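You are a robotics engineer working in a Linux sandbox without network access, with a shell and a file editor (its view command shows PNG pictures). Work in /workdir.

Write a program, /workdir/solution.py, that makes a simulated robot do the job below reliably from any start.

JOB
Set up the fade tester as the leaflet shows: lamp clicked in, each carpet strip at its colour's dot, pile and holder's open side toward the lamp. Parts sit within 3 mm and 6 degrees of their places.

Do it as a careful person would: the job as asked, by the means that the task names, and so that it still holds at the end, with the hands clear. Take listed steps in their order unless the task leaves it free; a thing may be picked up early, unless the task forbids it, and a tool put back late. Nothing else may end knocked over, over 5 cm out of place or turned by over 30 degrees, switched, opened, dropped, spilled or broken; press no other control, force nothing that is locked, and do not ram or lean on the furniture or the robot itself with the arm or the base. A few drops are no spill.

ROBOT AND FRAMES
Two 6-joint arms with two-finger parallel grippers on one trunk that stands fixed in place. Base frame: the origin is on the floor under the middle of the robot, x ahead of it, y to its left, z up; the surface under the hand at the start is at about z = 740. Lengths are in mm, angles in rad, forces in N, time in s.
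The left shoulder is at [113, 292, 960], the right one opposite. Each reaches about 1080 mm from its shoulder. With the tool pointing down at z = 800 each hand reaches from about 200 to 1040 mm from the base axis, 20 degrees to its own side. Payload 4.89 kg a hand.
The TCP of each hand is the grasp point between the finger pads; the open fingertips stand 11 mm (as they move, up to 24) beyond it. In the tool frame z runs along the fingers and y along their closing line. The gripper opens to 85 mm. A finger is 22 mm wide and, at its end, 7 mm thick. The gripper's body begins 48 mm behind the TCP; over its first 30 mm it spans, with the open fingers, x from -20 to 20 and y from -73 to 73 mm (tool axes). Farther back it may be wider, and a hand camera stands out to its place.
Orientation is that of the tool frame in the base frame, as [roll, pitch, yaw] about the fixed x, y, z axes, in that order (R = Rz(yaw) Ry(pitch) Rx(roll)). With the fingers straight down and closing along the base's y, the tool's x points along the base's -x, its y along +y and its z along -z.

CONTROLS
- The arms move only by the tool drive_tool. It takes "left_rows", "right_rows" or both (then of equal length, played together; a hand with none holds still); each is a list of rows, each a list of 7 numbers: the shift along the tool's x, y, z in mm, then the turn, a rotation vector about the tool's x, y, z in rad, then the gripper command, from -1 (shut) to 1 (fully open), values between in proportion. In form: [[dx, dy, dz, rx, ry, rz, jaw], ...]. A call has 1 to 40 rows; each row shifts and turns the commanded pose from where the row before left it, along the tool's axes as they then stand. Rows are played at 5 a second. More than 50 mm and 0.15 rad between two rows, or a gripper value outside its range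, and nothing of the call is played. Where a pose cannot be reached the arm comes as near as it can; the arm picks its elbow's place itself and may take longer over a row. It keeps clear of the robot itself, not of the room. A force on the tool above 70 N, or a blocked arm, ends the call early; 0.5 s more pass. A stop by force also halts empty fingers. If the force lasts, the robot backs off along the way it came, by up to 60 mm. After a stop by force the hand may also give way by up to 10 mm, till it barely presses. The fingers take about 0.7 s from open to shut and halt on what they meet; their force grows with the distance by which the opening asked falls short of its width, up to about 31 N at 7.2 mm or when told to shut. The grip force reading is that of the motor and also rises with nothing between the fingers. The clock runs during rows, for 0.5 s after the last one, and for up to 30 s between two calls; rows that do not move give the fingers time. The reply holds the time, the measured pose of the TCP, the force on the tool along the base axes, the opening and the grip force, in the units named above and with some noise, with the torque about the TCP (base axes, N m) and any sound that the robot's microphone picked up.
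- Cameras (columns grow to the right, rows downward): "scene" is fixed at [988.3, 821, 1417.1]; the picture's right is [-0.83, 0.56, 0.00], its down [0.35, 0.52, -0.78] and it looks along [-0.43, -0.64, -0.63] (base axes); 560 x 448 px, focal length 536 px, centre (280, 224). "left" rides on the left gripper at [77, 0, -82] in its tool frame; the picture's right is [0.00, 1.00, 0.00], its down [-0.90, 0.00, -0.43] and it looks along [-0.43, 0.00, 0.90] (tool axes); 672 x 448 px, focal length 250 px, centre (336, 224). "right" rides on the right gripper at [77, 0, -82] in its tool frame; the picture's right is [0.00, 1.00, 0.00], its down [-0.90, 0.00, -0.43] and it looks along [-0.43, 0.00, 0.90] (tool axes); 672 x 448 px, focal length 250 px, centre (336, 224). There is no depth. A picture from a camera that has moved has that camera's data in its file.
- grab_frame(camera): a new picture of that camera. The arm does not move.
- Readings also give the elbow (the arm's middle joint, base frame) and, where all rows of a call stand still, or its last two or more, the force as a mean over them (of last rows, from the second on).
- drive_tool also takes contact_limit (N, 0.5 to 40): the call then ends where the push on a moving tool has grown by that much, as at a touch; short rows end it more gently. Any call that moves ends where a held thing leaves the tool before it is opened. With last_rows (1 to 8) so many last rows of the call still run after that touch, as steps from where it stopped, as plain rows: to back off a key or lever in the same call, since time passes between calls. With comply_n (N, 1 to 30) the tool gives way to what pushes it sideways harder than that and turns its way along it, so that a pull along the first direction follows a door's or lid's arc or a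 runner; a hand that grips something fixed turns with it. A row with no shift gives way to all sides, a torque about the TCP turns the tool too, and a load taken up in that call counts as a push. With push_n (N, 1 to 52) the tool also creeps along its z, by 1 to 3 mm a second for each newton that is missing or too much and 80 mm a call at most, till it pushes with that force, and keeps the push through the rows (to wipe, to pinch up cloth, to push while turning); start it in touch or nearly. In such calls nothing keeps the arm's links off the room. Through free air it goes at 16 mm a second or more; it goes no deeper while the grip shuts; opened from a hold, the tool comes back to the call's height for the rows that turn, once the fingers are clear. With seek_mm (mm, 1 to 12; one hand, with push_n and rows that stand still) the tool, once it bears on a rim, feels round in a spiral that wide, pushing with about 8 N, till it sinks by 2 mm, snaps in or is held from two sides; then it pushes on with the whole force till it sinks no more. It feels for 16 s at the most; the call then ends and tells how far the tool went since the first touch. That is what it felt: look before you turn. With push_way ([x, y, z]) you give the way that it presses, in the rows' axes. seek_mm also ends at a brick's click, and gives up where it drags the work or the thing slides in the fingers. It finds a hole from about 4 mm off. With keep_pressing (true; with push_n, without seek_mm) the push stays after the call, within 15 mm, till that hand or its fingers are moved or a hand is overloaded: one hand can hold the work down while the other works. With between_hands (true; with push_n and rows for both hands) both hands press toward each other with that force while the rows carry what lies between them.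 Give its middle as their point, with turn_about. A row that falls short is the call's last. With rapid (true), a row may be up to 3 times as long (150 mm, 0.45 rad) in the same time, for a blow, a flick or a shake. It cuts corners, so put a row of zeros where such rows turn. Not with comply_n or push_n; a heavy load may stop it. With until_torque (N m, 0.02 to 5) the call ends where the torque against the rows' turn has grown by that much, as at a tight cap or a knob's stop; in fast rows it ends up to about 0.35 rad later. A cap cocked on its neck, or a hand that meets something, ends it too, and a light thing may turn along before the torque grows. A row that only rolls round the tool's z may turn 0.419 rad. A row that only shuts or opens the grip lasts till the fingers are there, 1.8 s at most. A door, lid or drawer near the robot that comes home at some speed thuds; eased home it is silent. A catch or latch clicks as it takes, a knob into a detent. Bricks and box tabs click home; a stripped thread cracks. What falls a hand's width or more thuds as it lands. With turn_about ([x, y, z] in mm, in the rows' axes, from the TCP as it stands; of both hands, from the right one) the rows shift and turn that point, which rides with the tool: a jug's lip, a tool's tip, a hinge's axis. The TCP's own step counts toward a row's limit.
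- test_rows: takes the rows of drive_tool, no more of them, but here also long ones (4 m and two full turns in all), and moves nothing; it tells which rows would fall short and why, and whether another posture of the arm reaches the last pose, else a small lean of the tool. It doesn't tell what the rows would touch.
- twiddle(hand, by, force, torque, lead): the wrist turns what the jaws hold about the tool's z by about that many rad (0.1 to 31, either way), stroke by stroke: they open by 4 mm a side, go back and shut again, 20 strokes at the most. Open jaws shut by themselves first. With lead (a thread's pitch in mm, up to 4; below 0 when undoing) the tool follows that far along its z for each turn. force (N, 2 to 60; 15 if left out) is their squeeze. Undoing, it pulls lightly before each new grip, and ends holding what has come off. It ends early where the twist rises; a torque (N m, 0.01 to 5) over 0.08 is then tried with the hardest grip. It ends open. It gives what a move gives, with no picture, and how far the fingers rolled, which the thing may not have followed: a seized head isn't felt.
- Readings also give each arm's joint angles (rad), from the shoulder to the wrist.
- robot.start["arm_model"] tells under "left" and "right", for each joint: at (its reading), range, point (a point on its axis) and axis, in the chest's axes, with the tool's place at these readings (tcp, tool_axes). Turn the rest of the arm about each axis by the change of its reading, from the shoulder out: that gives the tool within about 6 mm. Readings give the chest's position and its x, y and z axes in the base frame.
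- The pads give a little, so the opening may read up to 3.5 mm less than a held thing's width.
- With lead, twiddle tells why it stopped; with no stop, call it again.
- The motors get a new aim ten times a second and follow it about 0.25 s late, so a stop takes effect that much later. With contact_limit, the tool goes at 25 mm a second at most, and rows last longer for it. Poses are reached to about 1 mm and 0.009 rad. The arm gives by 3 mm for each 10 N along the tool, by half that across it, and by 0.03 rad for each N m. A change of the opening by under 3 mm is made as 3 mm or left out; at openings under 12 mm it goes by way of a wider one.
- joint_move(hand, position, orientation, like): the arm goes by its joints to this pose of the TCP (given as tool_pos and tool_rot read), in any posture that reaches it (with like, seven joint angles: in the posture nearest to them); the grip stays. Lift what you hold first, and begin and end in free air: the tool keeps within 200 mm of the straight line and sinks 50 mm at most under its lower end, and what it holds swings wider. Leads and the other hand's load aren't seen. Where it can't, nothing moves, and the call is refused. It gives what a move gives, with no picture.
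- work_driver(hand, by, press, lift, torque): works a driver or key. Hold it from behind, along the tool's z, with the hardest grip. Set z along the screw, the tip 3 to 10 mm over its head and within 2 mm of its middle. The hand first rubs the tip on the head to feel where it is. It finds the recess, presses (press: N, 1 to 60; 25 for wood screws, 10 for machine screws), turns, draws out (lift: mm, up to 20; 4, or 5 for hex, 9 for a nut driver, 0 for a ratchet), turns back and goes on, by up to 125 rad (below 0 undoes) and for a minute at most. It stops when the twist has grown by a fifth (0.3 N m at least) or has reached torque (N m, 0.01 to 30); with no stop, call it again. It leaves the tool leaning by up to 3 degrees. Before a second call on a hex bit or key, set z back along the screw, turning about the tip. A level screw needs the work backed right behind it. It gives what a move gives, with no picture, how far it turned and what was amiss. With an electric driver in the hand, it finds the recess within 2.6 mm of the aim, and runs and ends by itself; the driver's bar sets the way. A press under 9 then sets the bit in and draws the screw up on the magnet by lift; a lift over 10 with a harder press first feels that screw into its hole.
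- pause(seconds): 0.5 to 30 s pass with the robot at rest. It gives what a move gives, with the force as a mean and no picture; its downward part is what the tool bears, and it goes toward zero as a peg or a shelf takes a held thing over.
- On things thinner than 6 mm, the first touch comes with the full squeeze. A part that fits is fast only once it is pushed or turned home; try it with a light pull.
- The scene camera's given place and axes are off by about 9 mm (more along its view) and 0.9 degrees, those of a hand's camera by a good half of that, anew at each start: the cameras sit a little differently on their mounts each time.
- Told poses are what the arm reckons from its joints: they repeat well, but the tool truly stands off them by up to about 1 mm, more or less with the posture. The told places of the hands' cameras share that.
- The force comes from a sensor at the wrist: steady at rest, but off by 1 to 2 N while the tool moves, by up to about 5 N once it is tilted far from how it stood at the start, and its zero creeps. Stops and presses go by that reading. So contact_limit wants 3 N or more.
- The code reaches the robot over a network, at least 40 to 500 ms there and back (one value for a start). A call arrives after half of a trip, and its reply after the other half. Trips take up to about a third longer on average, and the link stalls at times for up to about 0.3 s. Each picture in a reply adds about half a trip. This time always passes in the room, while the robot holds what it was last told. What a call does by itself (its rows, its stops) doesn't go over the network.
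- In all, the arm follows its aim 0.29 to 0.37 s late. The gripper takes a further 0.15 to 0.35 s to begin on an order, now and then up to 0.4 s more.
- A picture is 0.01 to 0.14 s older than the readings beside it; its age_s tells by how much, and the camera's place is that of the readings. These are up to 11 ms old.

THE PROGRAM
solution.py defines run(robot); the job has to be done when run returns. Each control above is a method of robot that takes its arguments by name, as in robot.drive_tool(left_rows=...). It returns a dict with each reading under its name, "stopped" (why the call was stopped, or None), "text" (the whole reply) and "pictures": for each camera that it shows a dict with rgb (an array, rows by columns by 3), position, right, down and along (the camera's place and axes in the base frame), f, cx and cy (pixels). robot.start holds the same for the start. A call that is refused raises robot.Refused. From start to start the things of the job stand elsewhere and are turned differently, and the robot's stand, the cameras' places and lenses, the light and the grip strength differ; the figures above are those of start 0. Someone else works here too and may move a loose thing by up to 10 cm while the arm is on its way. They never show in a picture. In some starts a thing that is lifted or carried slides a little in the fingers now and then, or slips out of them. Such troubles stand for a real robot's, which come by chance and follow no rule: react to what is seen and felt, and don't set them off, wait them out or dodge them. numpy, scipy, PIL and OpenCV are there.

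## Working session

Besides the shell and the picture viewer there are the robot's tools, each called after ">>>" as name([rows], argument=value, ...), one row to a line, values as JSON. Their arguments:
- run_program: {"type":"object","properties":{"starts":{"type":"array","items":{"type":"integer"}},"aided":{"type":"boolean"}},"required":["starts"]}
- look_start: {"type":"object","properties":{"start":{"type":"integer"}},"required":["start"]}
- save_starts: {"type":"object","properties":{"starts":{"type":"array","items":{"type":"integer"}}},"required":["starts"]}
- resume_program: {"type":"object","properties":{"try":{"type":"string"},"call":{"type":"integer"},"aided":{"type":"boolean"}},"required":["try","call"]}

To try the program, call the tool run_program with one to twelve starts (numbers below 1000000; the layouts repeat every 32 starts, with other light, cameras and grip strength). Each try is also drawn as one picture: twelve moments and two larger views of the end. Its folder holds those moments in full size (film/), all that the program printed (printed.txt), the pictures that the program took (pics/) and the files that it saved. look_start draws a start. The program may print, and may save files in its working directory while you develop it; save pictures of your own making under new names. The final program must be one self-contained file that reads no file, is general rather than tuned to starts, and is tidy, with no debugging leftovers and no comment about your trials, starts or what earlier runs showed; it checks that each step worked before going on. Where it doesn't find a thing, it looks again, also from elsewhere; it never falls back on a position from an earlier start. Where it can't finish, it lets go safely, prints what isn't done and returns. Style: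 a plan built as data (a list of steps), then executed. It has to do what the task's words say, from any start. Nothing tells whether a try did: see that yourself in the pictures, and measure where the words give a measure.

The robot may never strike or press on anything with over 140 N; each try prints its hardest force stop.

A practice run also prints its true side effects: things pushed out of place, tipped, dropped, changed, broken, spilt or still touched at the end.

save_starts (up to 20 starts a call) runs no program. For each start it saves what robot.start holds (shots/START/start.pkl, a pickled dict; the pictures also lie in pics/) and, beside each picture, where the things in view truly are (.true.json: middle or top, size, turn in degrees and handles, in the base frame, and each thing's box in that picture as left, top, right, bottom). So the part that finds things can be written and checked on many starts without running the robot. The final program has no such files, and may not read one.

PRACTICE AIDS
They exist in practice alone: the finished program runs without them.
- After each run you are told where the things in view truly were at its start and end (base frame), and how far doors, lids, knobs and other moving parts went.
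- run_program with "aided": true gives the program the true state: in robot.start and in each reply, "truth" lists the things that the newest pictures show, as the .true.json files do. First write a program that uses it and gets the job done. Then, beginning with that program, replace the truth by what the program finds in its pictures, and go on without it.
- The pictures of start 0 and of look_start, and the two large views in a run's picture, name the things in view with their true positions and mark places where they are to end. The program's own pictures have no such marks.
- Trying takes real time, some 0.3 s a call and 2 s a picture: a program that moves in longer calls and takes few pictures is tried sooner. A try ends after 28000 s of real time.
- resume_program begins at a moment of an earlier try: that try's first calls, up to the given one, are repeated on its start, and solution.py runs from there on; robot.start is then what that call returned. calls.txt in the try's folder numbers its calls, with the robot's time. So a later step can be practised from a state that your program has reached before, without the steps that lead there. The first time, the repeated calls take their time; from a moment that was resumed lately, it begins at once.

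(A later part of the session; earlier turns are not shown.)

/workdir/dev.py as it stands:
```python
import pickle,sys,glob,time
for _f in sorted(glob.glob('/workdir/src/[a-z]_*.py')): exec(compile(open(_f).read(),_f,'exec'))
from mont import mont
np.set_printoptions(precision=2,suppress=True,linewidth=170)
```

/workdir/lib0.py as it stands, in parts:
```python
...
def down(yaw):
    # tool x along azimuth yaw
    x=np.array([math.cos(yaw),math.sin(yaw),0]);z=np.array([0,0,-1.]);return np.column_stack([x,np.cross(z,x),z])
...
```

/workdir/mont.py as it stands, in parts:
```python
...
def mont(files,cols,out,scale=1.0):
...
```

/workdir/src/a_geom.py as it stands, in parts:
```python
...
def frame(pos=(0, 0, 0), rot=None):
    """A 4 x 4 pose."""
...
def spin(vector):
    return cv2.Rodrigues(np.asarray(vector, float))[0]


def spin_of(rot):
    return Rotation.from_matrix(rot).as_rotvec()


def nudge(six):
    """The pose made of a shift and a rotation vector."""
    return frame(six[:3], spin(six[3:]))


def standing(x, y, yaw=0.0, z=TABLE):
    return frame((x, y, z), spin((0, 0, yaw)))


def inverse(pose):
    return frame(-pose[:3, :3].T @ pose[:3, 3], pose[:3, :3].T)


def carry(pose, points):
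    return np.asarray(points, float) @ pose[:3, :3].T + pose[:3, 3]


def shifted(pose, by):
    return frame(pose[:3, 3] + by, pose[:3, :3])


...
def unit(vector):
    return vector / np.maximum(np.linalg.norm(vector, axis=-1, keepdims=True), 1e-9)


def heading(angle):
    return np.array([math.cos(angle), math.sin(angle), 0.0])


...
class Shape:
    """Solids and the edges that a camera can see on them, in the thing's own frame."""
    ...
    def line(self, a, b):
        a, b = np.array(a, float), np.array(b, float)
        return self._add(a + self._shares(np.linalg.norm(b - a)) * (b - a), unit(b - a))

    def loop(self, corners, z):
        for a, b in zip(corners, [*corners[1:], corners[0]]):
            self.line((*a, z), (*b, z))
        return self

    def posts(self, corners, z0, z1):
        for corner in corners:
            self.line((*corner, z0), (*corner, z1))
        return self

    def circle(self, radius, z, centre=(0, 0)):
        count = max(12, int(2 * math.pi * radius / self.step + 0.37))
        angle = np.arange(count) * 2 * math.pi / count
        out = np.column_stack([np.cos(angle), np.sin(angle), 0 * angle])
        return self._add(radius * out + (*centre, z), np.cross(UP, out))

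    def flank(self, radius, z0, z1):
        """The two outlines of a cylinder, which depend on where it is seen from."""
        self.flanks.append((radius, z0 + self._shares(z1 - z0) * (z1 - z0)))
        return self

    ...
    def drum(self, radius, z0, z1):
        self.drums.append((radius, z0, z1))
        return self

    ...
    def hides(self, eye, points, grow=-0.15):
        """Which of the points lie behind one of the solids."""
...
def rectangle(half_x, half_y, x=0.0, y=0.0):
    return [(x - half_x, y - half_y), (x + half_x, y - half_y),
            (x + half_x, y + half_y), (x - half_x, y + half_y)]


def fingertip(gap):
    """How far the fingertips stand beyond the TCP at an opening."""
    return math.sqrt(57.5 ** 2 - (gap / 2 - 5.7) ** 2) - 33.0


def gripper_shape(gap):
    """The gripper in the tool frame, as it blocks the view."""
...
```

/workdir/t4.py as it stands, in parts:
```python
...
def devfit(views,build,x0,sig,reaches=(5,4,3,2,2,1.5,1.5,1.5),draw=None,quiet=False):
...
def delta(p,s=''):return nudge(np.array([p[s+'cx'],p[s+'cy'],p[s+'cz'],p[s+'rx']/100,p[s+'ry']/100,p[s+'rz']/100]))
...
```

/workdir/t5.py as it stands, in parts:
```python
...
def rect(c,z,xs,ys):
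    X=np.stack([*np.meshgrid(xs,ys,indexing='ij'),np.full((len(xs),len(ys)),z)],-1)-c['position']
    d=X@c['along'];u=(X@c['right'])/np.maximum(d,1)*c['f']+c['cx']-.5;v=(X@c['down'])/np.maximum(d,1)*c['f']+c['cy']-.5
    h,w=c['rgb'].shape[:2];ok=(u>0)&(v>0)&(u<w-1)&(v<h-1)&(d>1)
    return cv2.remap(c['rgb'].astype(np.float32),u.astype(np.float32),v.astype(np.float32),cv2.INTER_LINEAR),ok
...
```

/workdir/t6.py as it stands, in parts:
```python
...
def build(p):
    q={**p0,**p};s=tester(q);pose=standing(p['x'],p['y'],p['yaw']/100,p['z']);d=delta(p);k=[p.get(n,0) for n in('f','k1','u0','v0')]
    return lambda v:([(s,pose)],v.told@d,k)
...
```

View /workdir/view/a.png

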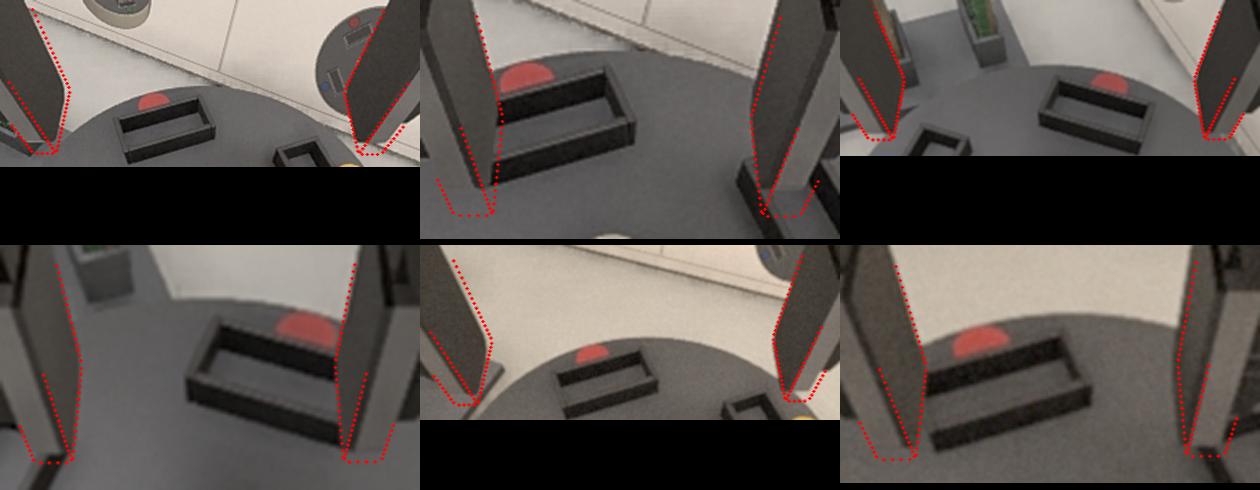

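```bash
cd /workdir && cat > t8.py <<'E'
from t4 import *
C=pickle.load(open('p_c.pkl','rb'));D={h:delta(C[0,h]) for h in HANDS};ims=[];devfit.size=400
def run(name,idx,shape,x0,draw,sig={}):
    def b(p):
        s=shape(p);pose=standing(p['x'],p['y'],math.radians(p.get('yaw',0)),740+p.get('z',0))
        return lambda v:([(s,pose)],v.told@D[v.hand],(0,0,0,0))
    print(name,end=' ');devfit([VS[i] for i in idx],b,x0,sig,draw=draw,reaches=(6,5,4,3,2,2,1.5,1.5));ims.extend(devfit.ims)
def holder(p):
    s=Shape(1.9);a,b,t,l,h,f=p['a'],p['b'],p['t'],p['l'],p['h'],p['f']
    C=[(a,-b),(a,b),(-a,b),(-a,b-l),(-a+t,b-l),(-a+t,b-t),(a-t,b-t),(a-t,-b+t),(-a+t,-b+t),(-a+t,-b+l),(-a,-b+l),(-a,-b)]
    s.loop(C,h).loop(rectangle(a,b),0).posts(rectangle(a,b),0,h).posts([(-a,b-l),(-a,l-b)],f,h).line((-a,l-b,f),(-a,b-l,f)).line((a-t,t-b,f),(a-t,b-t,f))
    s.box((-a,-b,0),(a,b,f)).box((a-t,-b,0),(a,b,h))
    for g in(-1,1):s.box((-a,g*b,0),(a,g*(b-t),h)).box((-a,g*b,0),(-a+t,g*(b-l),h))
    return s
def block(p):
    s=Shape(1.9);q=rectangle(p['a'],p['b']);return s.loop(q,p['h']).loop(q,0).posts(q,0,p['h']).box((-p['a'],-p['b'],0),(p['a'],p['b'],p['h']))
def strip(p):
    s=Shape(1.9);a,b,h=p['a'],p['b'],p['h'];q=rectangle(a,b)
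    return s.loop(q,h).line((a-p['k'],-b,h),(a-p['k'],b,h)).posts(q+[(a-p['k'],-b),(a-p['k'],b)],16,h).box((-a,-b,0),(a,b,h))
def sleeve(p):
    return Shape(1.9).circle(p['r'],p['h']).circle(p['i'],p['h']).circle(p['r'],0).flank(p['r'],0,p['h'])
def lamp(p):
    return Shape(1.5).circle(p['r']-p['c'],p['h']).flank(p['r'],p['k'],p['h']-1).circle(p['r'],p['k']).flank(p['t'],p['b'],p['k']).drum(p['r'],p['k'],p['h']-1).drum(p['t'],0,p['k']).circle(p['r'],p['b'])
def lid(p):
    return Shape(1.9).circle(p['k']-1,p['h']).flank(p['k'],p['d'],p['h']-1).circle(p['k'],p['d']).drum(p['k'],0,p['h']-1).circle(p['q'],p['d']).circle(p['r'],p['e']).circle(p['w'],0).drum(p['w'],0,p['e']).drum(p['r'],p['e']-4,p['e'])
run('holder',range(28,34),holder,dict(x=796.5,y=459,z=0,yaw=154,a=9,b=23,t=2.5,l=6.5,h=66,f=11),[0,3,5])
run('hood',[18,19],block,dict(x=381,y=-79,z=0,yaw=86,a=9,b=23,h=29),[0,1],{'z':.3})
run('strip',[23,24,25,26,27,34,35],strip,dict(x=688.5,y=262,z=8,yaw=-50,a=5.5,b=19.5,h=95,k=3),[0,3,5],{'z':.01})
run('amber',[14,15],sleeve,dict(x=503,y=-111,z=0,r=13.5,i=11,h=110),[0],{'z':.3})
run('clear',[16,17],sleeve,dict(x=535,y=-202,z=0,r=22,i=19.5,h=125),[0],{'z':.3})
run('lamp',[11,12,13],lamp,dict(x=476,y=8,z=8,r=7.5,c=1,h=103,k=87,t=6.8,b=25),[0],{'z':.01})
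run('lid',[20,21,22],lid,dict(x=524.5,y=230,z=0,k=10,h=32,d=18,q=23.5,r=26,e=15,w=25),[2],{'z':.3})
mont(ims,4,'view/a.png')
E
time python3 t8.py | sed 's/([0-9.]*)//g'
```

```text
holder x=795.89 y=458.54 z=0.30 yaw=153.79 a=8.94 b=23.04 t=2.39 l=7.51 h=66.05 f=16.71 | med 0.44 1321
hood x=380.40 y=-80.37 z=0.03 yaw=86.22 a=8.98 b=22.96 h=28.46 | med 0.152 288
strip x=688.27 y=260.99 z=8.00 yaw=-49.31 a=5.04 b=18.77 h=94.64 k=3.18 | med 0.445 1325
amber x=501.05 y=-113.09 z=-0.13 r=12.30 i=12.55 h=110.93 | med 0.367 478
clear x=535.42 y=-201.93 z=-0.07 r=21.61 i=21.55 h=124.07 | med 0.309 686
lamp x=474.67 y=7.00 z=8.00 r=7.41 c=1.33 h=103.68 k=88.71 t=6.49 b=28.11 | med 0.308 474
lid x=523.48 y=229.55 z=0.06 k=9.84 h=31.73 d=18.71 q=23.92 r=26.14 e=16.65 w=25.92 | med 0.242 772
real	0m1.163s
user	0m1.180s
sys	0m0.149s
```

View /workdir/view/a.png

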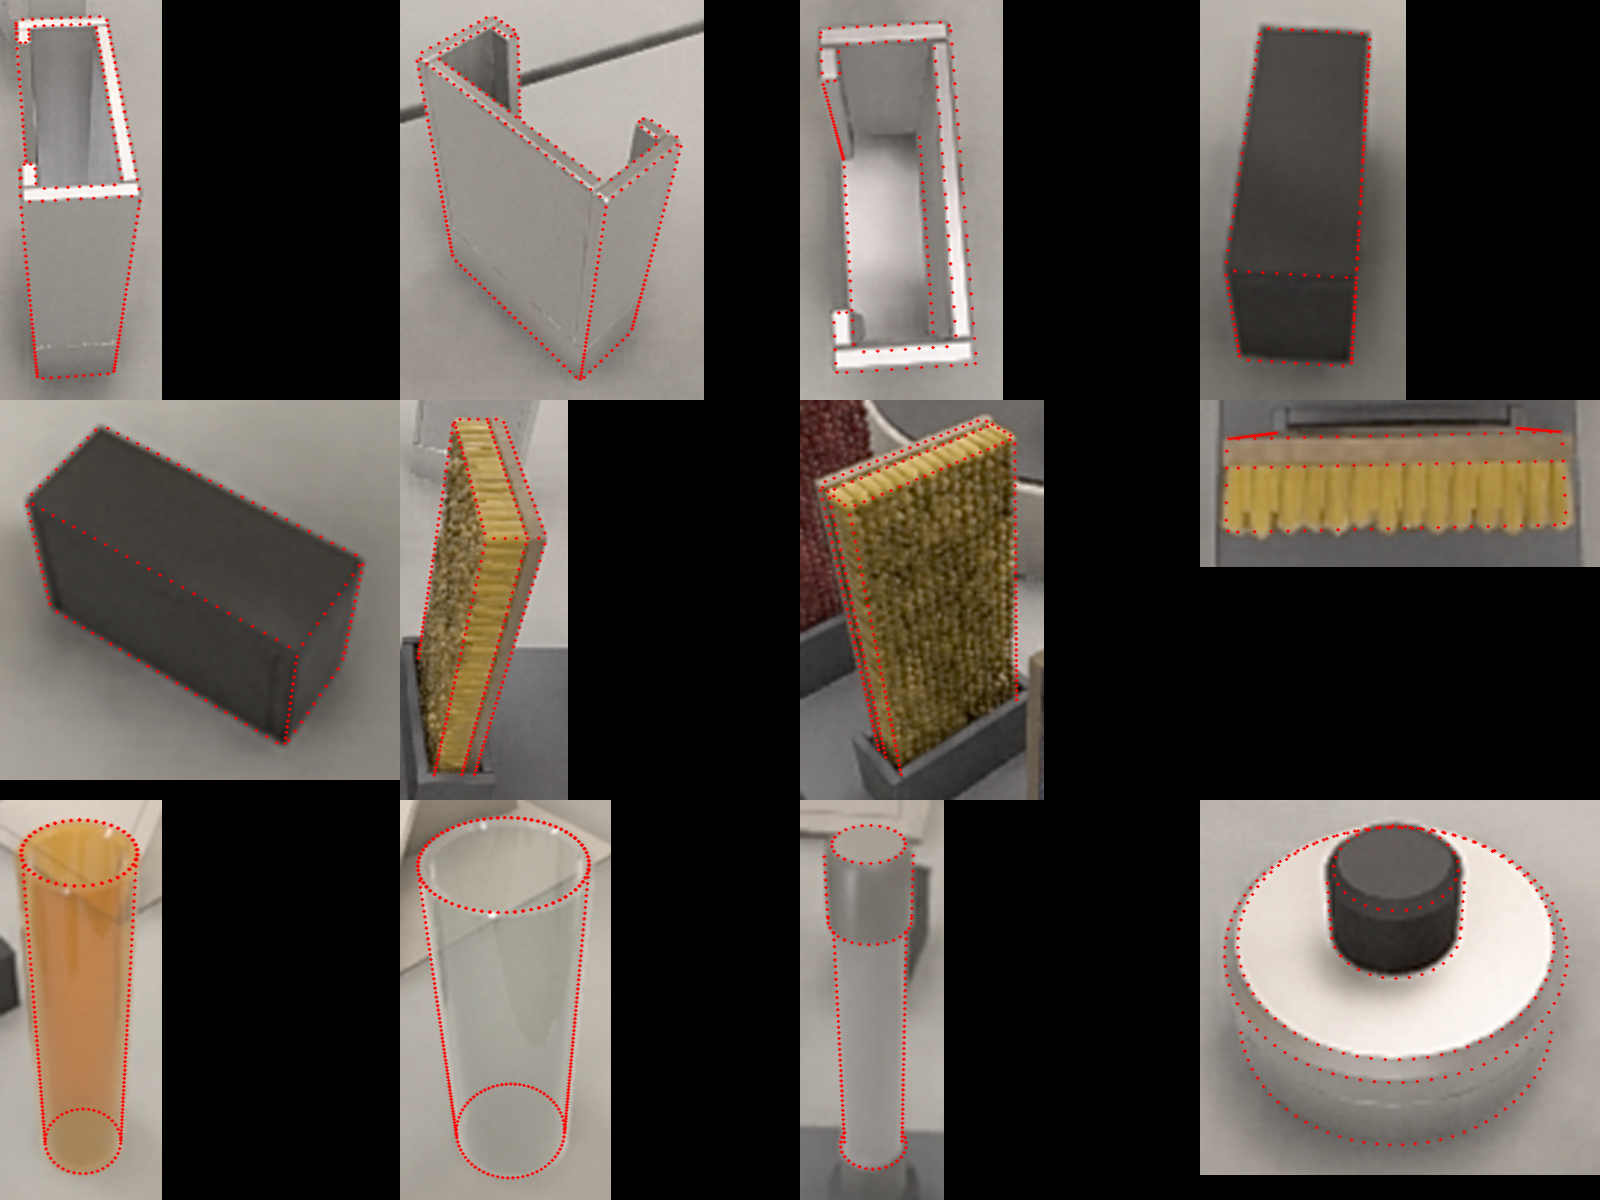

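```bash
cd /workdir
cat > src/b_parts.py <<'E'
# ---------------------------------------------------------------- the tester and its parts
# A part's frame has its origin in the middle of its foot and z up. On the tester its x points
# away from the lamp, so a holder's open side and a strip's pile face along -x.

DECK = TABLE + 43.7
SLOT_RADIUS, DOT_RADIUS = 64.05, 88.45
HUES = {"red": 0.0, "yellow": 45.0, "green": 125.0, "blue": 225.0}
LEAFLET_SLOPE = math.radians(61.5)


def tester_shape():
    shape = Shape(3.1).circle(99.6, 0)
    for quarter in range(4):
        out = heading(quarter * math.pi / 2)
        middle, across = SLOT_RADIUS * out, np.cross(UP, out)
        shape.circle(9.5, 0.2, DOT_RADIUS * out[:2])
        for half_x, half_y in ((12.6, 26.6), (9.8, 23.85)):
            corners = [(middle + x * out + y * across)[:2] for x, y in rectangle(half_x, half_y)]
            shape.loop(corners, 12).loop(corners, 0)
        for side in (-1, 1):
            far = middle + side * (12.6 * out + 26.6 * across) + 12 * UP
            shape.box(middle + side * (9.8 * out - 26.6 * across), far)
            shape.box(middle + side * (23.85 * across - 12.6 * out), far)
    shape.circle(9.7, 22.3).circle(5.2, 22.3).circle(9.7, 9).flank(9.7, 9, 21).drum(9.7, 0, 22.3)
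    return shape.circle(18.45, 0).flank(18.45, 0, 6).drum(18.45, 0, 6).drum(15.5, 0, 9)


def leaflet_shape():
    """The card in its own plane: x along its foot, y up its slope."""
    shape = Shape(12)
    for y in (0, 306):
        shape.line((-200, y, 0), (200, y, 0))
    for y in (7, 95, 183, 271):
        shape.line((-192, y, 0), (192, y, 0))
    for x, start, end in ((-200, 0, 306), (200, 0, 306), (0, 7, 271), (-96, 95, 271), (96, 95, 271)):
        shape.line((x, start, 0), (x, end, 0))
    return shape.box((-200, 0, -3), (200, 306, 0))


def lamp_shape():
    shape = Shape(1.6).circle(6.3, 103).circle(7.5, 88).flank(7.5, 88, 102).flank(6.5, 27, 88)
    shape.circle(7.5, 27).flank(7.5, 13, 27).circle(7.5, 12).flank(4.5, 0, 12).circle(4.5, 0)
    return shape.drum(7.5, 88, 102).drum(6.3, 12, 103).drum(7.5, 12, 27).drum(4.5, 0, 12)


def stand_shape():
    corners = rectangle(30, 30)
    return Shape(2.5).loop(corners, 5).loop(corners, 0).box((-30, -30, 0), (30, 30, 5)).drum(10, 0, 20)


def sleeve_shape(radius, height):
    return Shape(2.2).circle(radius, height).circle(radius, 0).flank(radius, 0, height)


def lid_shape():
    shape = Shape(2.0).circle(8.8, 31.7).flank(9.85, 18.7, 30.7).circle(9.85, 18.7)
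    shape.circle(23.9, 18.7).circle(26.1, 16.6).circle(25.9, 0).flank(26, 0, 16)
    return shape.drum(9.85, 0, 30.7).drum(25.9, 0, 16.6)


def holder_shape():
    half = [(9, 23), (-9, 23), (-9, 15.5), (-6.55, 15.5), (-6.55, 20.55), (6.55, 20.55)]
    shape = Shape(2.0).loop(half + [(x, -y) for x, y in half[::-1]], 66)
    shape.loop(rectangle(9, 23), 0).posts(rectangle(9, 23), 0, 66)
    shape.posts([(-9, 15.5), (-9, -15.5)], 14, 66).line((-9, -15.5, 14), (-9, 15.5, 14))
    shape.box((-9, -23, 0), (9, 23, 14)).box((6.55, -23, 0), (9, 23, 66))
    for side in (-1, 1):
        shape.box((-9, side * 23, 0), (9, side * 20.55, 66))
        shape.box((-9, side * 23, 0), (-6.55, side * 15.5, 66))
    return shape


def block_shape(half_x, half_y, height):
    corners = rectangle(half_x, half_y)
    shape = Shape(2.0).loop(corners, height).loop(corners, 0).posts(corners, 0, height)
    return shape.box((-half_x, -half_y, 0), (half_x, half_y, height))


class Kind:
    """What is known of a sort of part.

    half: half its size along x and y; hold: how far below its top the fingers pinch it;
    gates: heights over the deck at which its foot has to enter something; seat: where its foot
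    ends; foot: its height over the table where it is kept; turns: in how many turns it looks alike.
    """

    def __init__(self, name, shape, half, height, hold, gates, seat, turns, foot=0.0):
        self.name, self.shape, self.half, self.height = name, shape, half, height
        self.hold, self.gates, self.seat, self.turns, self.foot = hold, gates, seat, turns, foot
        self.round = turns == 0

    def outline(self, step=12.0):
        """Points round the part's cross-section."""
        rim = Shape(step)
        if self.round:
            return rim.circle(self.half[0], 0).points
        corners = rectangle(*self.half)
        return np.vstack([rim.loop(corners, 0).points, [(*corner, 0) for corner in corners]])


LAMP = Kind("lamp tube", lamp_shape(), (7.5, 7.5), 103, 10, (22.3,), 10.0, 0, foot=8)
AMBER = Kind("amber sleeve", sleeve_shape(12.6, 110), (13.5, 13.5), 110, 16, (113, 22.3), 9.0, 0)
CLEAR = Kind("clear sleeve", sleeve_shape(21.7, 125), (22, 22), 125, 16, (119, 9), 0.0, 0)
LID = Kind("lamp lid", lid_shape(), (26, 26), 32, 1.5, (125,), 115.0, 0)
HOLDER = Kind("holder", holder_shape(), (9, 23), 66, 9, (12,), 0.0, 1)
STRIP = Kind("strip", block_shape(5.1, 18.9, 95), (5.5, 19.5), 95, 12, (66,), 14.0, 1, foot=8)
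HOOD = Kind("hood", block_shape(9, 23, 28.5), (9, 23), 28.5, 10, (109,), 83.0, 2)
TESTER, LEAFLET, STAND = tester_shape(), leaflet_shape(), stand_shape()


class Part:
    def __init__(self, kind, pose, colour=None):
        self.kind, self.pose, self.colour = kind, pose, colour
        self.slot = None
        self.seated = False

    @property
    def name(self):
        return f"{self.colour} {self.kind.name}" if self.colour else self.kind.name

    @property
    def upright(self):
        return self.pose[2, 2] > 0.9


E
cat > src/c_vision.py <<'E'
# ---------------------------------------------------------------- fitting shapes to pictures

def edge_field(image, floor):
    """Per pixel, the doubled direction of the edge there, near 1 in size on a clear edge."""
    gx, gy = (cv2.Sobel(image, cv2.CV_32F, *order, scale=0.125) for order in ((1, 0), (0, 1)))
    mean = np.full((1, 3), 1 / 3, np.float32)
    xx, yy, xy = (cv2.transform(product, mean) for product in (gx * gx, gy * gy, gx * gy))
    scale = cv2.dilate(xx + yy, np.ones((3, 3), np.uint8)) + floor ** 2
    return np.dstack([(xx - yy) / scale, 2 * xy / scale])


def sample(image, pixels, how=cv2.INTER_LINEAR):
    """The image at a two-dimensional array of pixel places."""
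    return cv2.remap(image, pixels.astype(np.float32), None, how, borderMode=cv2.BORDER_REPLICATE)


class View:
    """One picture. mounts holds, for each camera, how it truly sits against what is told."""

    def __init__(self, name, picture, mounts, tool=None, gap=None):
        self.name, self.mounts, self.tool = name, mounts, tool
        axes = np.column_stack([picture["right"], picture["down"], picture["along"]])
        self.told = frame(picture["position"], Rotation.from_matrix(axes).as_matrix())
        self.focal = picture["f"]
        self.centre = np.array([picture["cx"], picture["cy"]]) - 0.5
        self.image = cv2.GaussianBlur(np.asarray(picture["rgb"], np.float32), (0, 0), 0.65)
        self.size = np.array(self.image.shape[1::-1])
        grain = np.median(np.linalg.norm(np.diff(self.image, axis=1), axis=2)) / math.sqrt(3)
        self.floor = max(1.5, 2.5 * float(grain))
        self.field = cv2.GaussianBlur(edge_field(self.image, self.floor), (0, 0), 0.6)
        self.gripper = None if tool is None else gripper_shape(gap)

    @property
    def camera(self):
        return self.told @ self.mounts[self.name]

    def project(self, points, pose=None, camera=None):
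        """Pixels of points that are given in the frame pose."""
        to_camera = inverse(self.camera if camera is None else camera)
        seen = carry(to_camera if pose is None else to_camera @ pose, points)
        return seen[..., :2] / np.maximum(seen[..., 2:], 1.0) * self.focal + self.centre

    def shows(self, points, blockers=(), camera=None):
        """Which points are inside the picture and hidden by none of the (shape, pose) blockers."""
        camera = self.camera if camera is None else camera
        pixels = self.project(points, camera=camera)
        shown = ((pixels > 3) & (pixels < self.size - 4)).all(1)
        solids = [(shape, pose, 0.8) for shape, pose in blockers]
        if self.gripper:
            solids.append((self.gripper, self.tool, 0.8))
        for shape, pose, grow in solids:
            if shown.any():
                back = inverse(pose)
                shown[shown] = ~shape.hides(carry(back, camera[:3, 3]), carry(back, points[shown]), grow)
        return shown

    def edges(self, shape, pose, blockers=(), camera=None):
        """The visible edge points of a shape: in its frame, with tangents, pixels and normals."""
        camera = self.camera if camera is None else camera
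        eye = carry(inverse(pose), camera[:3, 3])
        points, tangents = shape.edges(eye)
        keep = ~shape.hides(eye, points)
        keep[keep] = self.shows(carry(pose, points[keep]), blockers, camera)
        points, tangents = points[keep], tangents[keep]
        pixels = self.project(points, pose, camera)
        run = self.project(points + tangents, pose, camera) - pixels
        keep = np.linalg.norm(run, axis=1) > 0.15
        return points[keep], tangents[keep], pixels[keep], unit(run[keep])[:, ::-1] * (1, -1)

    def support(self, pixels, normals):
        """How well edges of the picture lie under the given ones, from -1 to 1."""
        field = sample(self.field, pixels)
        x, y = normals[..., 0], normals[..., 1]
        return field[..., 0] * (x * x - y * y) + field[..., 1] * 2 * x * y

    def nearest_edges(self, pixels, normals, reach):
        """Along each normal, the way to the likeliest edge, and how far to trust it."""
        steps = np.arange(-reach - 1.5, reach + 1.51, 0.5)
        line = pixels[:, None] + steps[:, None] * normals[:, None]
        aside = (normals[:, ::-1] * (1.2, -1.2))[:, None]
        profile = sum(sample(self.image, line + k * aside, cv2.INTER_CUBIC) for k in (-1, 0, 1)) / 3
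        slope = np.linalg.norm(profile[:, 2:] - profile[:, :-2], axis=2) / math.sqrt(3)
        before, here, after, steps = slope[:, :-2], slope[:, 1:-1], slope[:, 2:], steps[2:-2]
        merit = ((here >= before) & (here > after)) * np.sqrt(here) * np.exp(-(steps / reach) ** 2)
        best = np.arange(len(pixels)), merit.argmax(1)
        bend = np.minimum(before[best] - 2 * here[best] + after[best], -1e-6)
        way = steps[best[1]] + np.clip(0.25 * (before[best] - after[best]) / bend, -0.5, 0.5)
        return way, (merit[best] > 0) * here[best] ** 2 / (here[best] ** 2 + (2 * self.floor) ** 2)

    def colours(self, points, blockers=()):
        points = points[self.shows(points, blockers)]
        return sample(self.image, self.project(points)[None])[0] if len(points) else np.zeros((0, 3))


def adjust(views, shape, place, spread, reaches, blockers=()):
    """The numbers x, about spread in size, for which a shape's edges best meet the pictures.

    place(x, view) gives the pose of the shape and that of the camera.
    """
    spread = np.asarray(spread, float)
    x = np.zeros(len(spread))
    for reach in reaches:
        slopes, misses, trusts = [], [], []
        for view in views:
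            pose, camera = place(x, view)
            points, _, pixels, normals = view.edges(shape, pose, blockers, camera)
            if len(points) < 8:
                continue
            way, trust = view.nearest_edges(pixels, normals, reach)
            moved = [view.project(points, *place(x + 1e-3 * step, view)) for step in np.diag(spread)]
            slopes.append(1e3 * ((np.array(moved) - pixels) * normals).sum(2).T)
            misses.append(way)
            trusts.append(trust)
        if not slopes:
            break
        slope, miss, trust = np.vstack(slopes), np.concatenate(misses), np.concatenate(trusts)
        step = np.zeros(len(x))
        for _ in range(5):
            weight = trust / (1 + ((miss - slope @ step) / (0.4 * reach)) ** 2) ** 2
            step = np.linalg.solve(slope.T @ (slope * weight[:, None]) + np.eye(len(x)),
                                   slope.T @ (weight * miss) - x / spread)
        x = x + step * spread
    return x


def refine(views, shape, pose, spread, reaches=(3, 2, 1.5, 1.5), blockers=()):
    """A pose fitted to the pictures; spread gives the likely shifts and turns in its own axes."""
    def place(x, view):
        return pose @ nudge(x), view.camera
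    return pose @ nudge(adjust(views, shape, place, np.maximum(spread, 1e-4), reaches, blockers))


def evidence(views, shape, pose, blockers=()):
    """The mean support for a shape's visible edges, and their count."""
    values = [np.zeros(0)]
    for view in views:
        _, _, pixels, normals = view.edges(shape, pose, blockers)
        if len(pixels):
            values.append(view.support(pixels[None], normals[None])[0])
    values = np.concatenate(values)
    return float(values.sum() / (len(values) + 10)), len(values)


def sweep(views, shape, pose, ranges, blockers=(), stay=0.05):
    """The best supported pose on a grid round a pose.

    ranges maps an axis (0 to 2 shifts, 3 to 5 turns) to its reach and its step; stay is the
    support that a pose at the edge of the grid must gain to win.
    """
    axes = [np.arange(-(reach // step), reach // step + 1) * step for reach, step in ranges.values()]
    grid = np.zeros((int(np.prod([len(axis) for axis in axes])), 6))
    grid[:, list(ranges)] = np.stack(np.meshgrid(*axes, indexing="ij"), -1).reshape(-1, len(axes))
    turns = Rotation.from_rotvec(grid[:, 3:]).as_matrix().transpose(0, 2, 1)
    total, count = np.zeros(len(grid)), 0
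    for view in views:
        points, tangents, _, _ = view.edges(shape, pose, blockers)
        skip = len(points) // 150 + 1
        points, tangents = points[::skip], tangents[::skip]
        for start in range(0, len(grid) if len(points) else 0, 4000):
            some = slice(start, start + 4000)
            moved = points @ turns[some] + grid[some, None, :3]
            pixels = view.project(moved, pose)
            run = unit(view.project(moved + tangents @ turns[some], pose) - pixels)
            total[some] -= view.support(pixels, run).sum(1)
        count += len(points)
    far = np.linalg.norm(grid[:, list(ranges)] / [reach for reach, _ in ranges.values()], axis=1)
    return pose @ nudge(grid[np.argmax(total / max(count, 1) - stay * far)])


E
cat > src/e_arm.py <<'E'
# ---------------------------------------------------------------- the arms

class Trouble(Exception):
    """A step went wrong; it may be tried again."""


def cross(a, b):
    return np.array([a[1] * b[2] - a[2] * b[1], a[2] * b[0] - a[0] * b[2], a[0] * b[1] - a[1] * b[0]])


def pointing_down(position, yaw, lean=0.0):
    """A tool pose with its camera toward yaw, leaning by lean toward the camera's side."""
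    out = heading(yaw)
    return frame(position, np.column_stack([out, cross(-UP, out), -UP]) @ spin((0, -lean, 0)))


class Arm:
    """One arm: where it can reach, and the calls that move it."""

    def __init__(self, robot, hand, on_reply):
        self.robot, self.hand, self.on_reply = robot, hand, on_reply
        model = robot.start["arm_model"][hand]
        points, axes = np.array(model["point"]), np.array(model["axis"])
        self.base = points[0] + robot.start["chest position"]
        self.offset = (points[5] - points[0]) @ axes[1]
        self.upper, self.fore = (np.linalg.norm(cross(points[b] - points[a], axes[1]))
                                 for a, b in ((1, 3), (3, 4)))
        self.wrist = abs((points[6] - points[5]) @ axes[5])
        self.tool_length = abs((model["tcp"] - points[5]) @ axes[6])
        self.roll_limit = model["range"][6][1] - 0.06
        self.read(robot.start)
        self.aim = self.pose.copy()
        self.jaw = 1.0
        self.held, self.grip = None, None

    def read(self, reply):
        turn = Rotation.from_euler("xyz", reply[self.hand + "_tool_rot"]).as_matrix()
        self.pose = frame(reply[self.hand + "_tool_pos"], turn)
        self.gap = reply[self.hand + "_finger_gap"]
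        self.force = np.array(reply[self.hand + "_contact_force"])

    def _wrist(self, position, along):
        """The wrist's middle, the normal of the arm's plane and the tool's x at no roll."""
        middle = position - self.tool_length * along
        away = middle - self.base
        share = self.offset / max(math.hypot(away[0], away[1]), abs(self.offset) + 1e-3)
        normal = heading(math.atan2(away[1], away[0]) - math.asin(share) + math.pi / 2)
        return middle, normal, unit(cross(normal, along))

    def roll(self, pose):
        zero = self._wrist(pose[:3, 3], pose[:3, 2])[2]
        return math.atan2(cross(zero, pose[:3, 0]) @ pose[:3, 2], zero @ pose[:3, 0])

    def posture(self, pose):
        """The elbow's bend and points along the arm for a tool pose, or None if out of reach."""
        middle, normal, zero = self._wrist(pose[:3, 3], pose[:3, 2])
        knuckle = middle + self.wrist * zero
        end = knuckle - self.offset * normal
        out = cross(normal, UP)
        ahead, above = (end - self.base) @ out, end[2] - self.base[2]
        cosine = (ahead ** 2 + above ** 2 - self.upper ** 2 - self.fore ** 2) / (2 * self.upper * self.fore)
        if not math.cos(2.76) < cosine < math.cos(0.22) or ahead < 60:
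            return None
        if abs(self.roll(pose)) > self.roll_limit or abs(normal @ pose[:3, 2]) > 0.9:
            return None
        bend = math.acos(cosine)
        lift = math.atan2(ahead, above) - math.atan2(self.fore * math.sin(bend), self.upper + self.fore * cosine)
        elbow = self.base + self.upper * (math.sin(lift) * out + math.cos(lift) * UP)
        forearm = [end + share * (elbow - end) for share in (0, 0.2, 0.4, 0.6, 0.8, 1)]
        return bend, np.array([middle, knuckle, *forearm, elbow + self.offset * normal])

    def between(self, start, end, shares):
        """Poses on the straight way between two, rolling the way that the wrist allows."""
        first, last = self.roll(start), self.roll(end)
        poses = []
        for share in shares:
            position = start[:3, 3] + share * (end[:3, 3] - start[:3, 3])
            along = unit(start[:3, 2] + share * (end[:3, 2] - start[:3, 2]))
            x = spin(along * (first + share * (last - first))) @ self._wrist(position, along)[2]
            poses.append(frame(position, np.column_stack([x, cross(along, x), along])))
        return poses

    def line(self, start, end, step=40.0, ease=True):
        """The poses of the rows from one pose to another."""
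        count = max(1, math.ceil(np.linalg.norm(end[:3, 3] - start[:3, 3]) / step - 1e-6))
        while True:
            shares = np.arange(1, count + 1) / count
            if ease:
                shares = shares - 0.6 * np.sin(2 * math.pi * shares) / (2 * math.pi)
            poses = self.between(start, end, shares)
            pairs = list(zip([start] + poses, poses))
            shift = max(np.linalg.norm(b[:3, 3] - a[:3, 3]) for a, b in pairs)
            turn = max(np.linalg.norm(spin_of(a[:3, :3].T @ b[:3, :3])) for a, b in pairs)
            excess = max(shift / (step + 1e-3), turn / 0.145)
            if excess <= 1 or count > 400:
                return poses
            count = max(count + 1, int(count * min(excess, 40)))

    def play(self, poses, **options):
        """Drive through poses, one a row. Gives why the arm stopped early, or None."""
        for start in range(0, len(poses), 40):
            some = poses[start:start + 40]
            steps = [inverse(a) @ b for a, b in zip([self.aim] + some, some)]
            rows = [[*map(float, step[:3, 3]), *map(float, spin_of(step[:3, :3])), self.jaw] for step in steps]
            reply = self.robot.drive_tool(**{self.hand + "_rows": rows}, **options)
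            self.on_reply(reply)
            if reply["stopped"]:
                self.aim = self.pose.copy()
                return reply["stopped"]
            self.aim = some[-1].copy()
        return None

    def move(self, *waypoints, step=40.0):
        """Go through free air by straight lines."""
        poses = []
        for start, end in zip((self.aim, *waypoints), waypoints):
            poses += self.line(start, end, step)
        stopped = self.play(poses + poses[-1:])
        if stopped:
            raise Trouble(stopped)
        error = inverse(self.aim) @ self.pose
        error = np.concatenate([error[:3, 3], spin_of(error[:3, :3])])
        self.aim = self.aim @ nudge(error * (0.3 if np.linalg.norm(error[:3]) < 1.5 else 1.0))
        if np.linalg.norm(error[:3]) > 10:
            raise Trouble(f"the {self.hand} arm fell short")

    def settle(self, goal, point):
        """Go to a near pose, and correct until a point of the tool frame is truly over its place."""
        self.move(goal, step=15)
        for _ in range(3):
            miss = (carry(goal, point) - carry(self.pose, point)) * (1, 1, 0)
            if np.linalg.norm(miss) < 0.4:
                break
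            self.play([shifted(self.aim, 0.7 * miss)] * 2)

    def feel(self, way, limit, step=2.0):
        """Move by way until something pushes back with limit newtons. True at such a touch."""
        start = self.aim.copy()
        stopped = self.play(self.line(start, shifted(start, way), step, ease=False), contact_limit=limit)
        if stopped and "as was asked" not in stopped:
            raise Trouble(stopped)
        if stopped:
            way = unit(np.asarray(way, float))
            self.aim = shifted(start, way * ((self.pose[:3, 3] - start[:3, 3]) @ way))
        return bool(stopped)

    def open_to(self, gap):
        """Set the opening that the next rows ask for."""
        self.jaw = float(np.clip(gap / 42.7 - 1, -1, 1))

    def fingers(self, gap):
        self.open_to(gap)
        self.play([self.aim] * 4)


E
cat > src/f_room.py <<'E'
# ---------------------------------------------------------------- keeping clear, choosing grips

def hand_balls(gap):
    """The gripper and its camera as balls (x, y, z, radius) in the tool frame."""
    tip, half = fingertip(gap), gap / 2
    balls = [(0, 0, -102, 39), (0, 0, -135, 42), (0, 0, -180, 44), (0, 0, -78, 30),
             (83, 0, -94, 31), (52, 0, -118, 24)]
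    for side in (-1, 1):
        balls += [(x, side * (half + 3.5), tip - back, 4) for x in (-7, 0, 7) for back in (4, 12, 20, 28)]
        balls += [(x, side * (half + 9), tip - 39, 9) for x in (-5, 5)]
        balls += [(x, side * (half + 19), tip - 55, 13) for x in (-4, 4)]
        balls += [(x, side * (half + 2), tip - 54, 10) for x in (-10, 10)]
        balls += [(0, side * (half / 2 + 34), -72, 16), (0, side * 22, -70, 21)]
    return np.array(balls, float)


def part_balls(kind, grip):
    """A held part as small balls in the tool frame."""
    rings = [kind.outline() + z * UP for z in np.linspace(0, kind.height, 2 + int(kind.height // 35))]
    points = carry(grip, np.vstack(rings))
    return np.column_stack([points, np.zeros(len(points))])


class Obstacles:
    """Upright prisms with rounded corners, each (pose, half x, half y, rounding, bottom, top)."""

    def __init__(self, solids, balls):
        self.back = np.array([inverse(solid[0]) for solid in solids])
        self.sizes = np.array([solid[1:] for solid in solids], float)
        self.balls = balls

    def distance(self, points):
        local = points @ self.back[:, :3, :3].transpose(0, 2, 1) + self.back[:, None, :3, 3]
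        over = np.abs(local[..., :2]) - self.sizes[:, None, :2]
        level = np.linalg.norm(np.maximum(over, 0), axis=2) + np.minimum(over.max(2), 0) - self.sizes[:, 2:3]
        height = np.maximum(self.sizes[:, 3:4] - local[..., 2], local[..., 2] - self.sizes[:, 4:5])
        outside = np.hypot(np.maximum(level, 0), np.maximum(height, 0))
        return (outside + np.minimum(np.maximum(level, height), 0)).min(0)

    def clearance(self, arm, pose, balls):
        """The least room round an arm at a pose; far below zero where it cannot reach."""
        posture = arm.posture(pose)
        if posture is None:
            return -1e3
        points = np.vstack([carry(pose, balls[:, :3]), posture[1]])
        radii = np.concatenate([balls[:, 3], np.full(len(posture[1]), 60.0)])
        room = (np.minimum(self.distance(points), points[:, 2] - TABLE + 2) - radii).min()
        if len(self.balls):
            others = np.linalg.norm(points[:, None] - self.balls[:, :3], axis=2) - self.balls[:, 3]
            room = min(room, (others.min(1) - radii).min() - 15)
        return float(room)


def route(arm, obstacles, balls, goal, middle):
    """Waypoints from the arm's aim to goal that keep clear: up, across and down. None if none do."""
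    start = arm.aim
    ends = [obstacles.clearance(arm, pose, balls) for pose in (start, goal)]
    need = [min(14.0, room - 1.5) for room in ends]

    def free(a, b, first, last):
        length = np.linalg.norm(b[:3, 3] - a[:3, 3]) + 110 * abs(arm.roll(b) - arm.roll(a))
        length += 200 * np.linalg.norm(b[:3, 2] - a[:3, 2])
        shares = np.linspace(0, 1, int(length // 18) + 3)[1:]
        wanted = np.minimum(14.0, np.minimum(first + 0.1 * length * shares, last + 0.1 * length * (1 - shares)))
        poses = arm.between(a, b, shares)
        return all(obstacles.clearance(arm, poses[i], balls) >= wanted[i]
                   for i in np.argsort(np.abs(shares - 0.5)))

    def rises(pose, room):
        found = [(0, pose, room)]
        for rise in (25, 50, 80, 115, 155, 200, 260):
            higher = shifted(pose, rise * UP)
            here = obstacles.clearance(arm, higher, balls)
            if here < min(room, 2.0):
                break
            found.append((rise, higher, min(14.0, here - 1.5)))
        return found

    pairs = sorted(((a, b) for a in rises(start, need[0]) for b in rises(goal, need[1])),
                   key=lambda pair: pair[0][0] + pair[1][0])
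    for (_, a, first), (_, b, last) in pairs:
        if free(a, b, first, last):
            return [a, b, goal]
    half = arm.between(start, goal, [0.5])[0]
    roll = arm.roll(half)
    for height in (0, 70, 150):
        for place in [half[:3, 3] - 120 * unit((half[:3, 3] - arm.base) * (1, 1, 0))] + \
                     [middle + 170 * heading(k * math.pi / 4) for k in range(8)]:
            position = np.array([*place[:2], max(start[2, 3], goal[2, 3], 940) + height])
            via = pointing_down(position, 0)
            via = via @ nudge((0, 0, 0, 0, 0, roll - arm.roll(via)))
            if obstacles.clearance(arm, via, balls) < 14:
                continue
            a = next((a for _, a, first in rises(start, need[0]) if free(a, via, first, 14)), None)
            b = next((b for _, b, last in rises(goal, need[1]) if free(via, b, 14, last)), None)
            if a is not None and b is not None:
                return [a, via, b, goal]
    return None


class Grasp:
    """A way to hold a part: the tool's pose in the part's frame, the width held, and its cost."""

    def __init__(self, pinch, yaw, lean, width, cost):
        self.width, self.cost = width, cost
        self.opening = min(85.0, width + 20)
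        self.tool = pointing_down(pinch, yaw, lean) @ frame((0, 0, 9 - fingertip(width)))
        self.balls = hand_balls(self.opening)


def grasps(kind):
    """The ways to hold an upright part from above, the plainest first."""
    found = []
    pinch = (kind.height - kind.hold) * UP
    for degrees in (0, 10, -10, 20, -20, 30, -30, 40, -40, 50, -50):
        lean, cost = math.radians(degrees), abs(degrees) / 5 + 0.5 * (degrees < 0)
        if kind is LID:
            if abs(degrees) <= 20:
                found.append(Grasp(pinch + 11 * abs(math.sin(lean)) * UP, 0, lean, 19.7, cost))
            continue
        found.append(Grasp(pinch, 0, lean, 2 * kind.half[1], cost))
        if kind.turns == 1:
            found.append(Grasp(pinch, math.pi, lean, 2 * kind.half[1], cost + 3))
        for yaw in () if kind.round else (math.pi / 2, -math.pi / 2):
            aside = 15 * heading(yaw) * (1 if degrees >= 0 else -1) if kind is HOLDER else 0
            extra = 20 if kind is HOLDER else 3
            found.append(Grasp(pinch + aside, yaw, lean, 2 * kind.half[0], cost + extra))
    return sorted(found, key=lambda grasp: grasp.cost)


def alike(kind, pose):
    """The poses in which a part stands just as it does in pose."""
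    count = kind.turns or 16
    return [pose @ nudge((0, 0, 0, 0, 0, 2 * math.pi * k / count)) for k in range(count)]


def tool_cost(arm, obstacles, tool, balls, rises):
    """How awkward it is to go down to a tool pose; infinite where it cannot be done."""
    room = 1e3
    for rise in rises:
        room = min(room, obstacles.clearance(arm, shifted(tool, rise * UP), balls))
        if room < 1.5:
            return math.inf
    stretch = max(0.0, 0.6 - arm.posture(tool)[0])
    return 0.35 * max(0.0, 12 - room) + 0.03 * max(0.0, 40 - room) + 0.3 * abs(arm.roll(tool)) + 6 * stretch


def best_stance(arm, obstacles, grasp, poses, rises):
    """The cost and the part's pose, of those given, that suit a grasp best."""
    costs = [tool_cost(arm, obstacles, pose @ grasp.tool, grasp.balls, rises) for pose in poses]
    return min(costs), int(np.argmin(costs))


E
```

```text
(no output)
```

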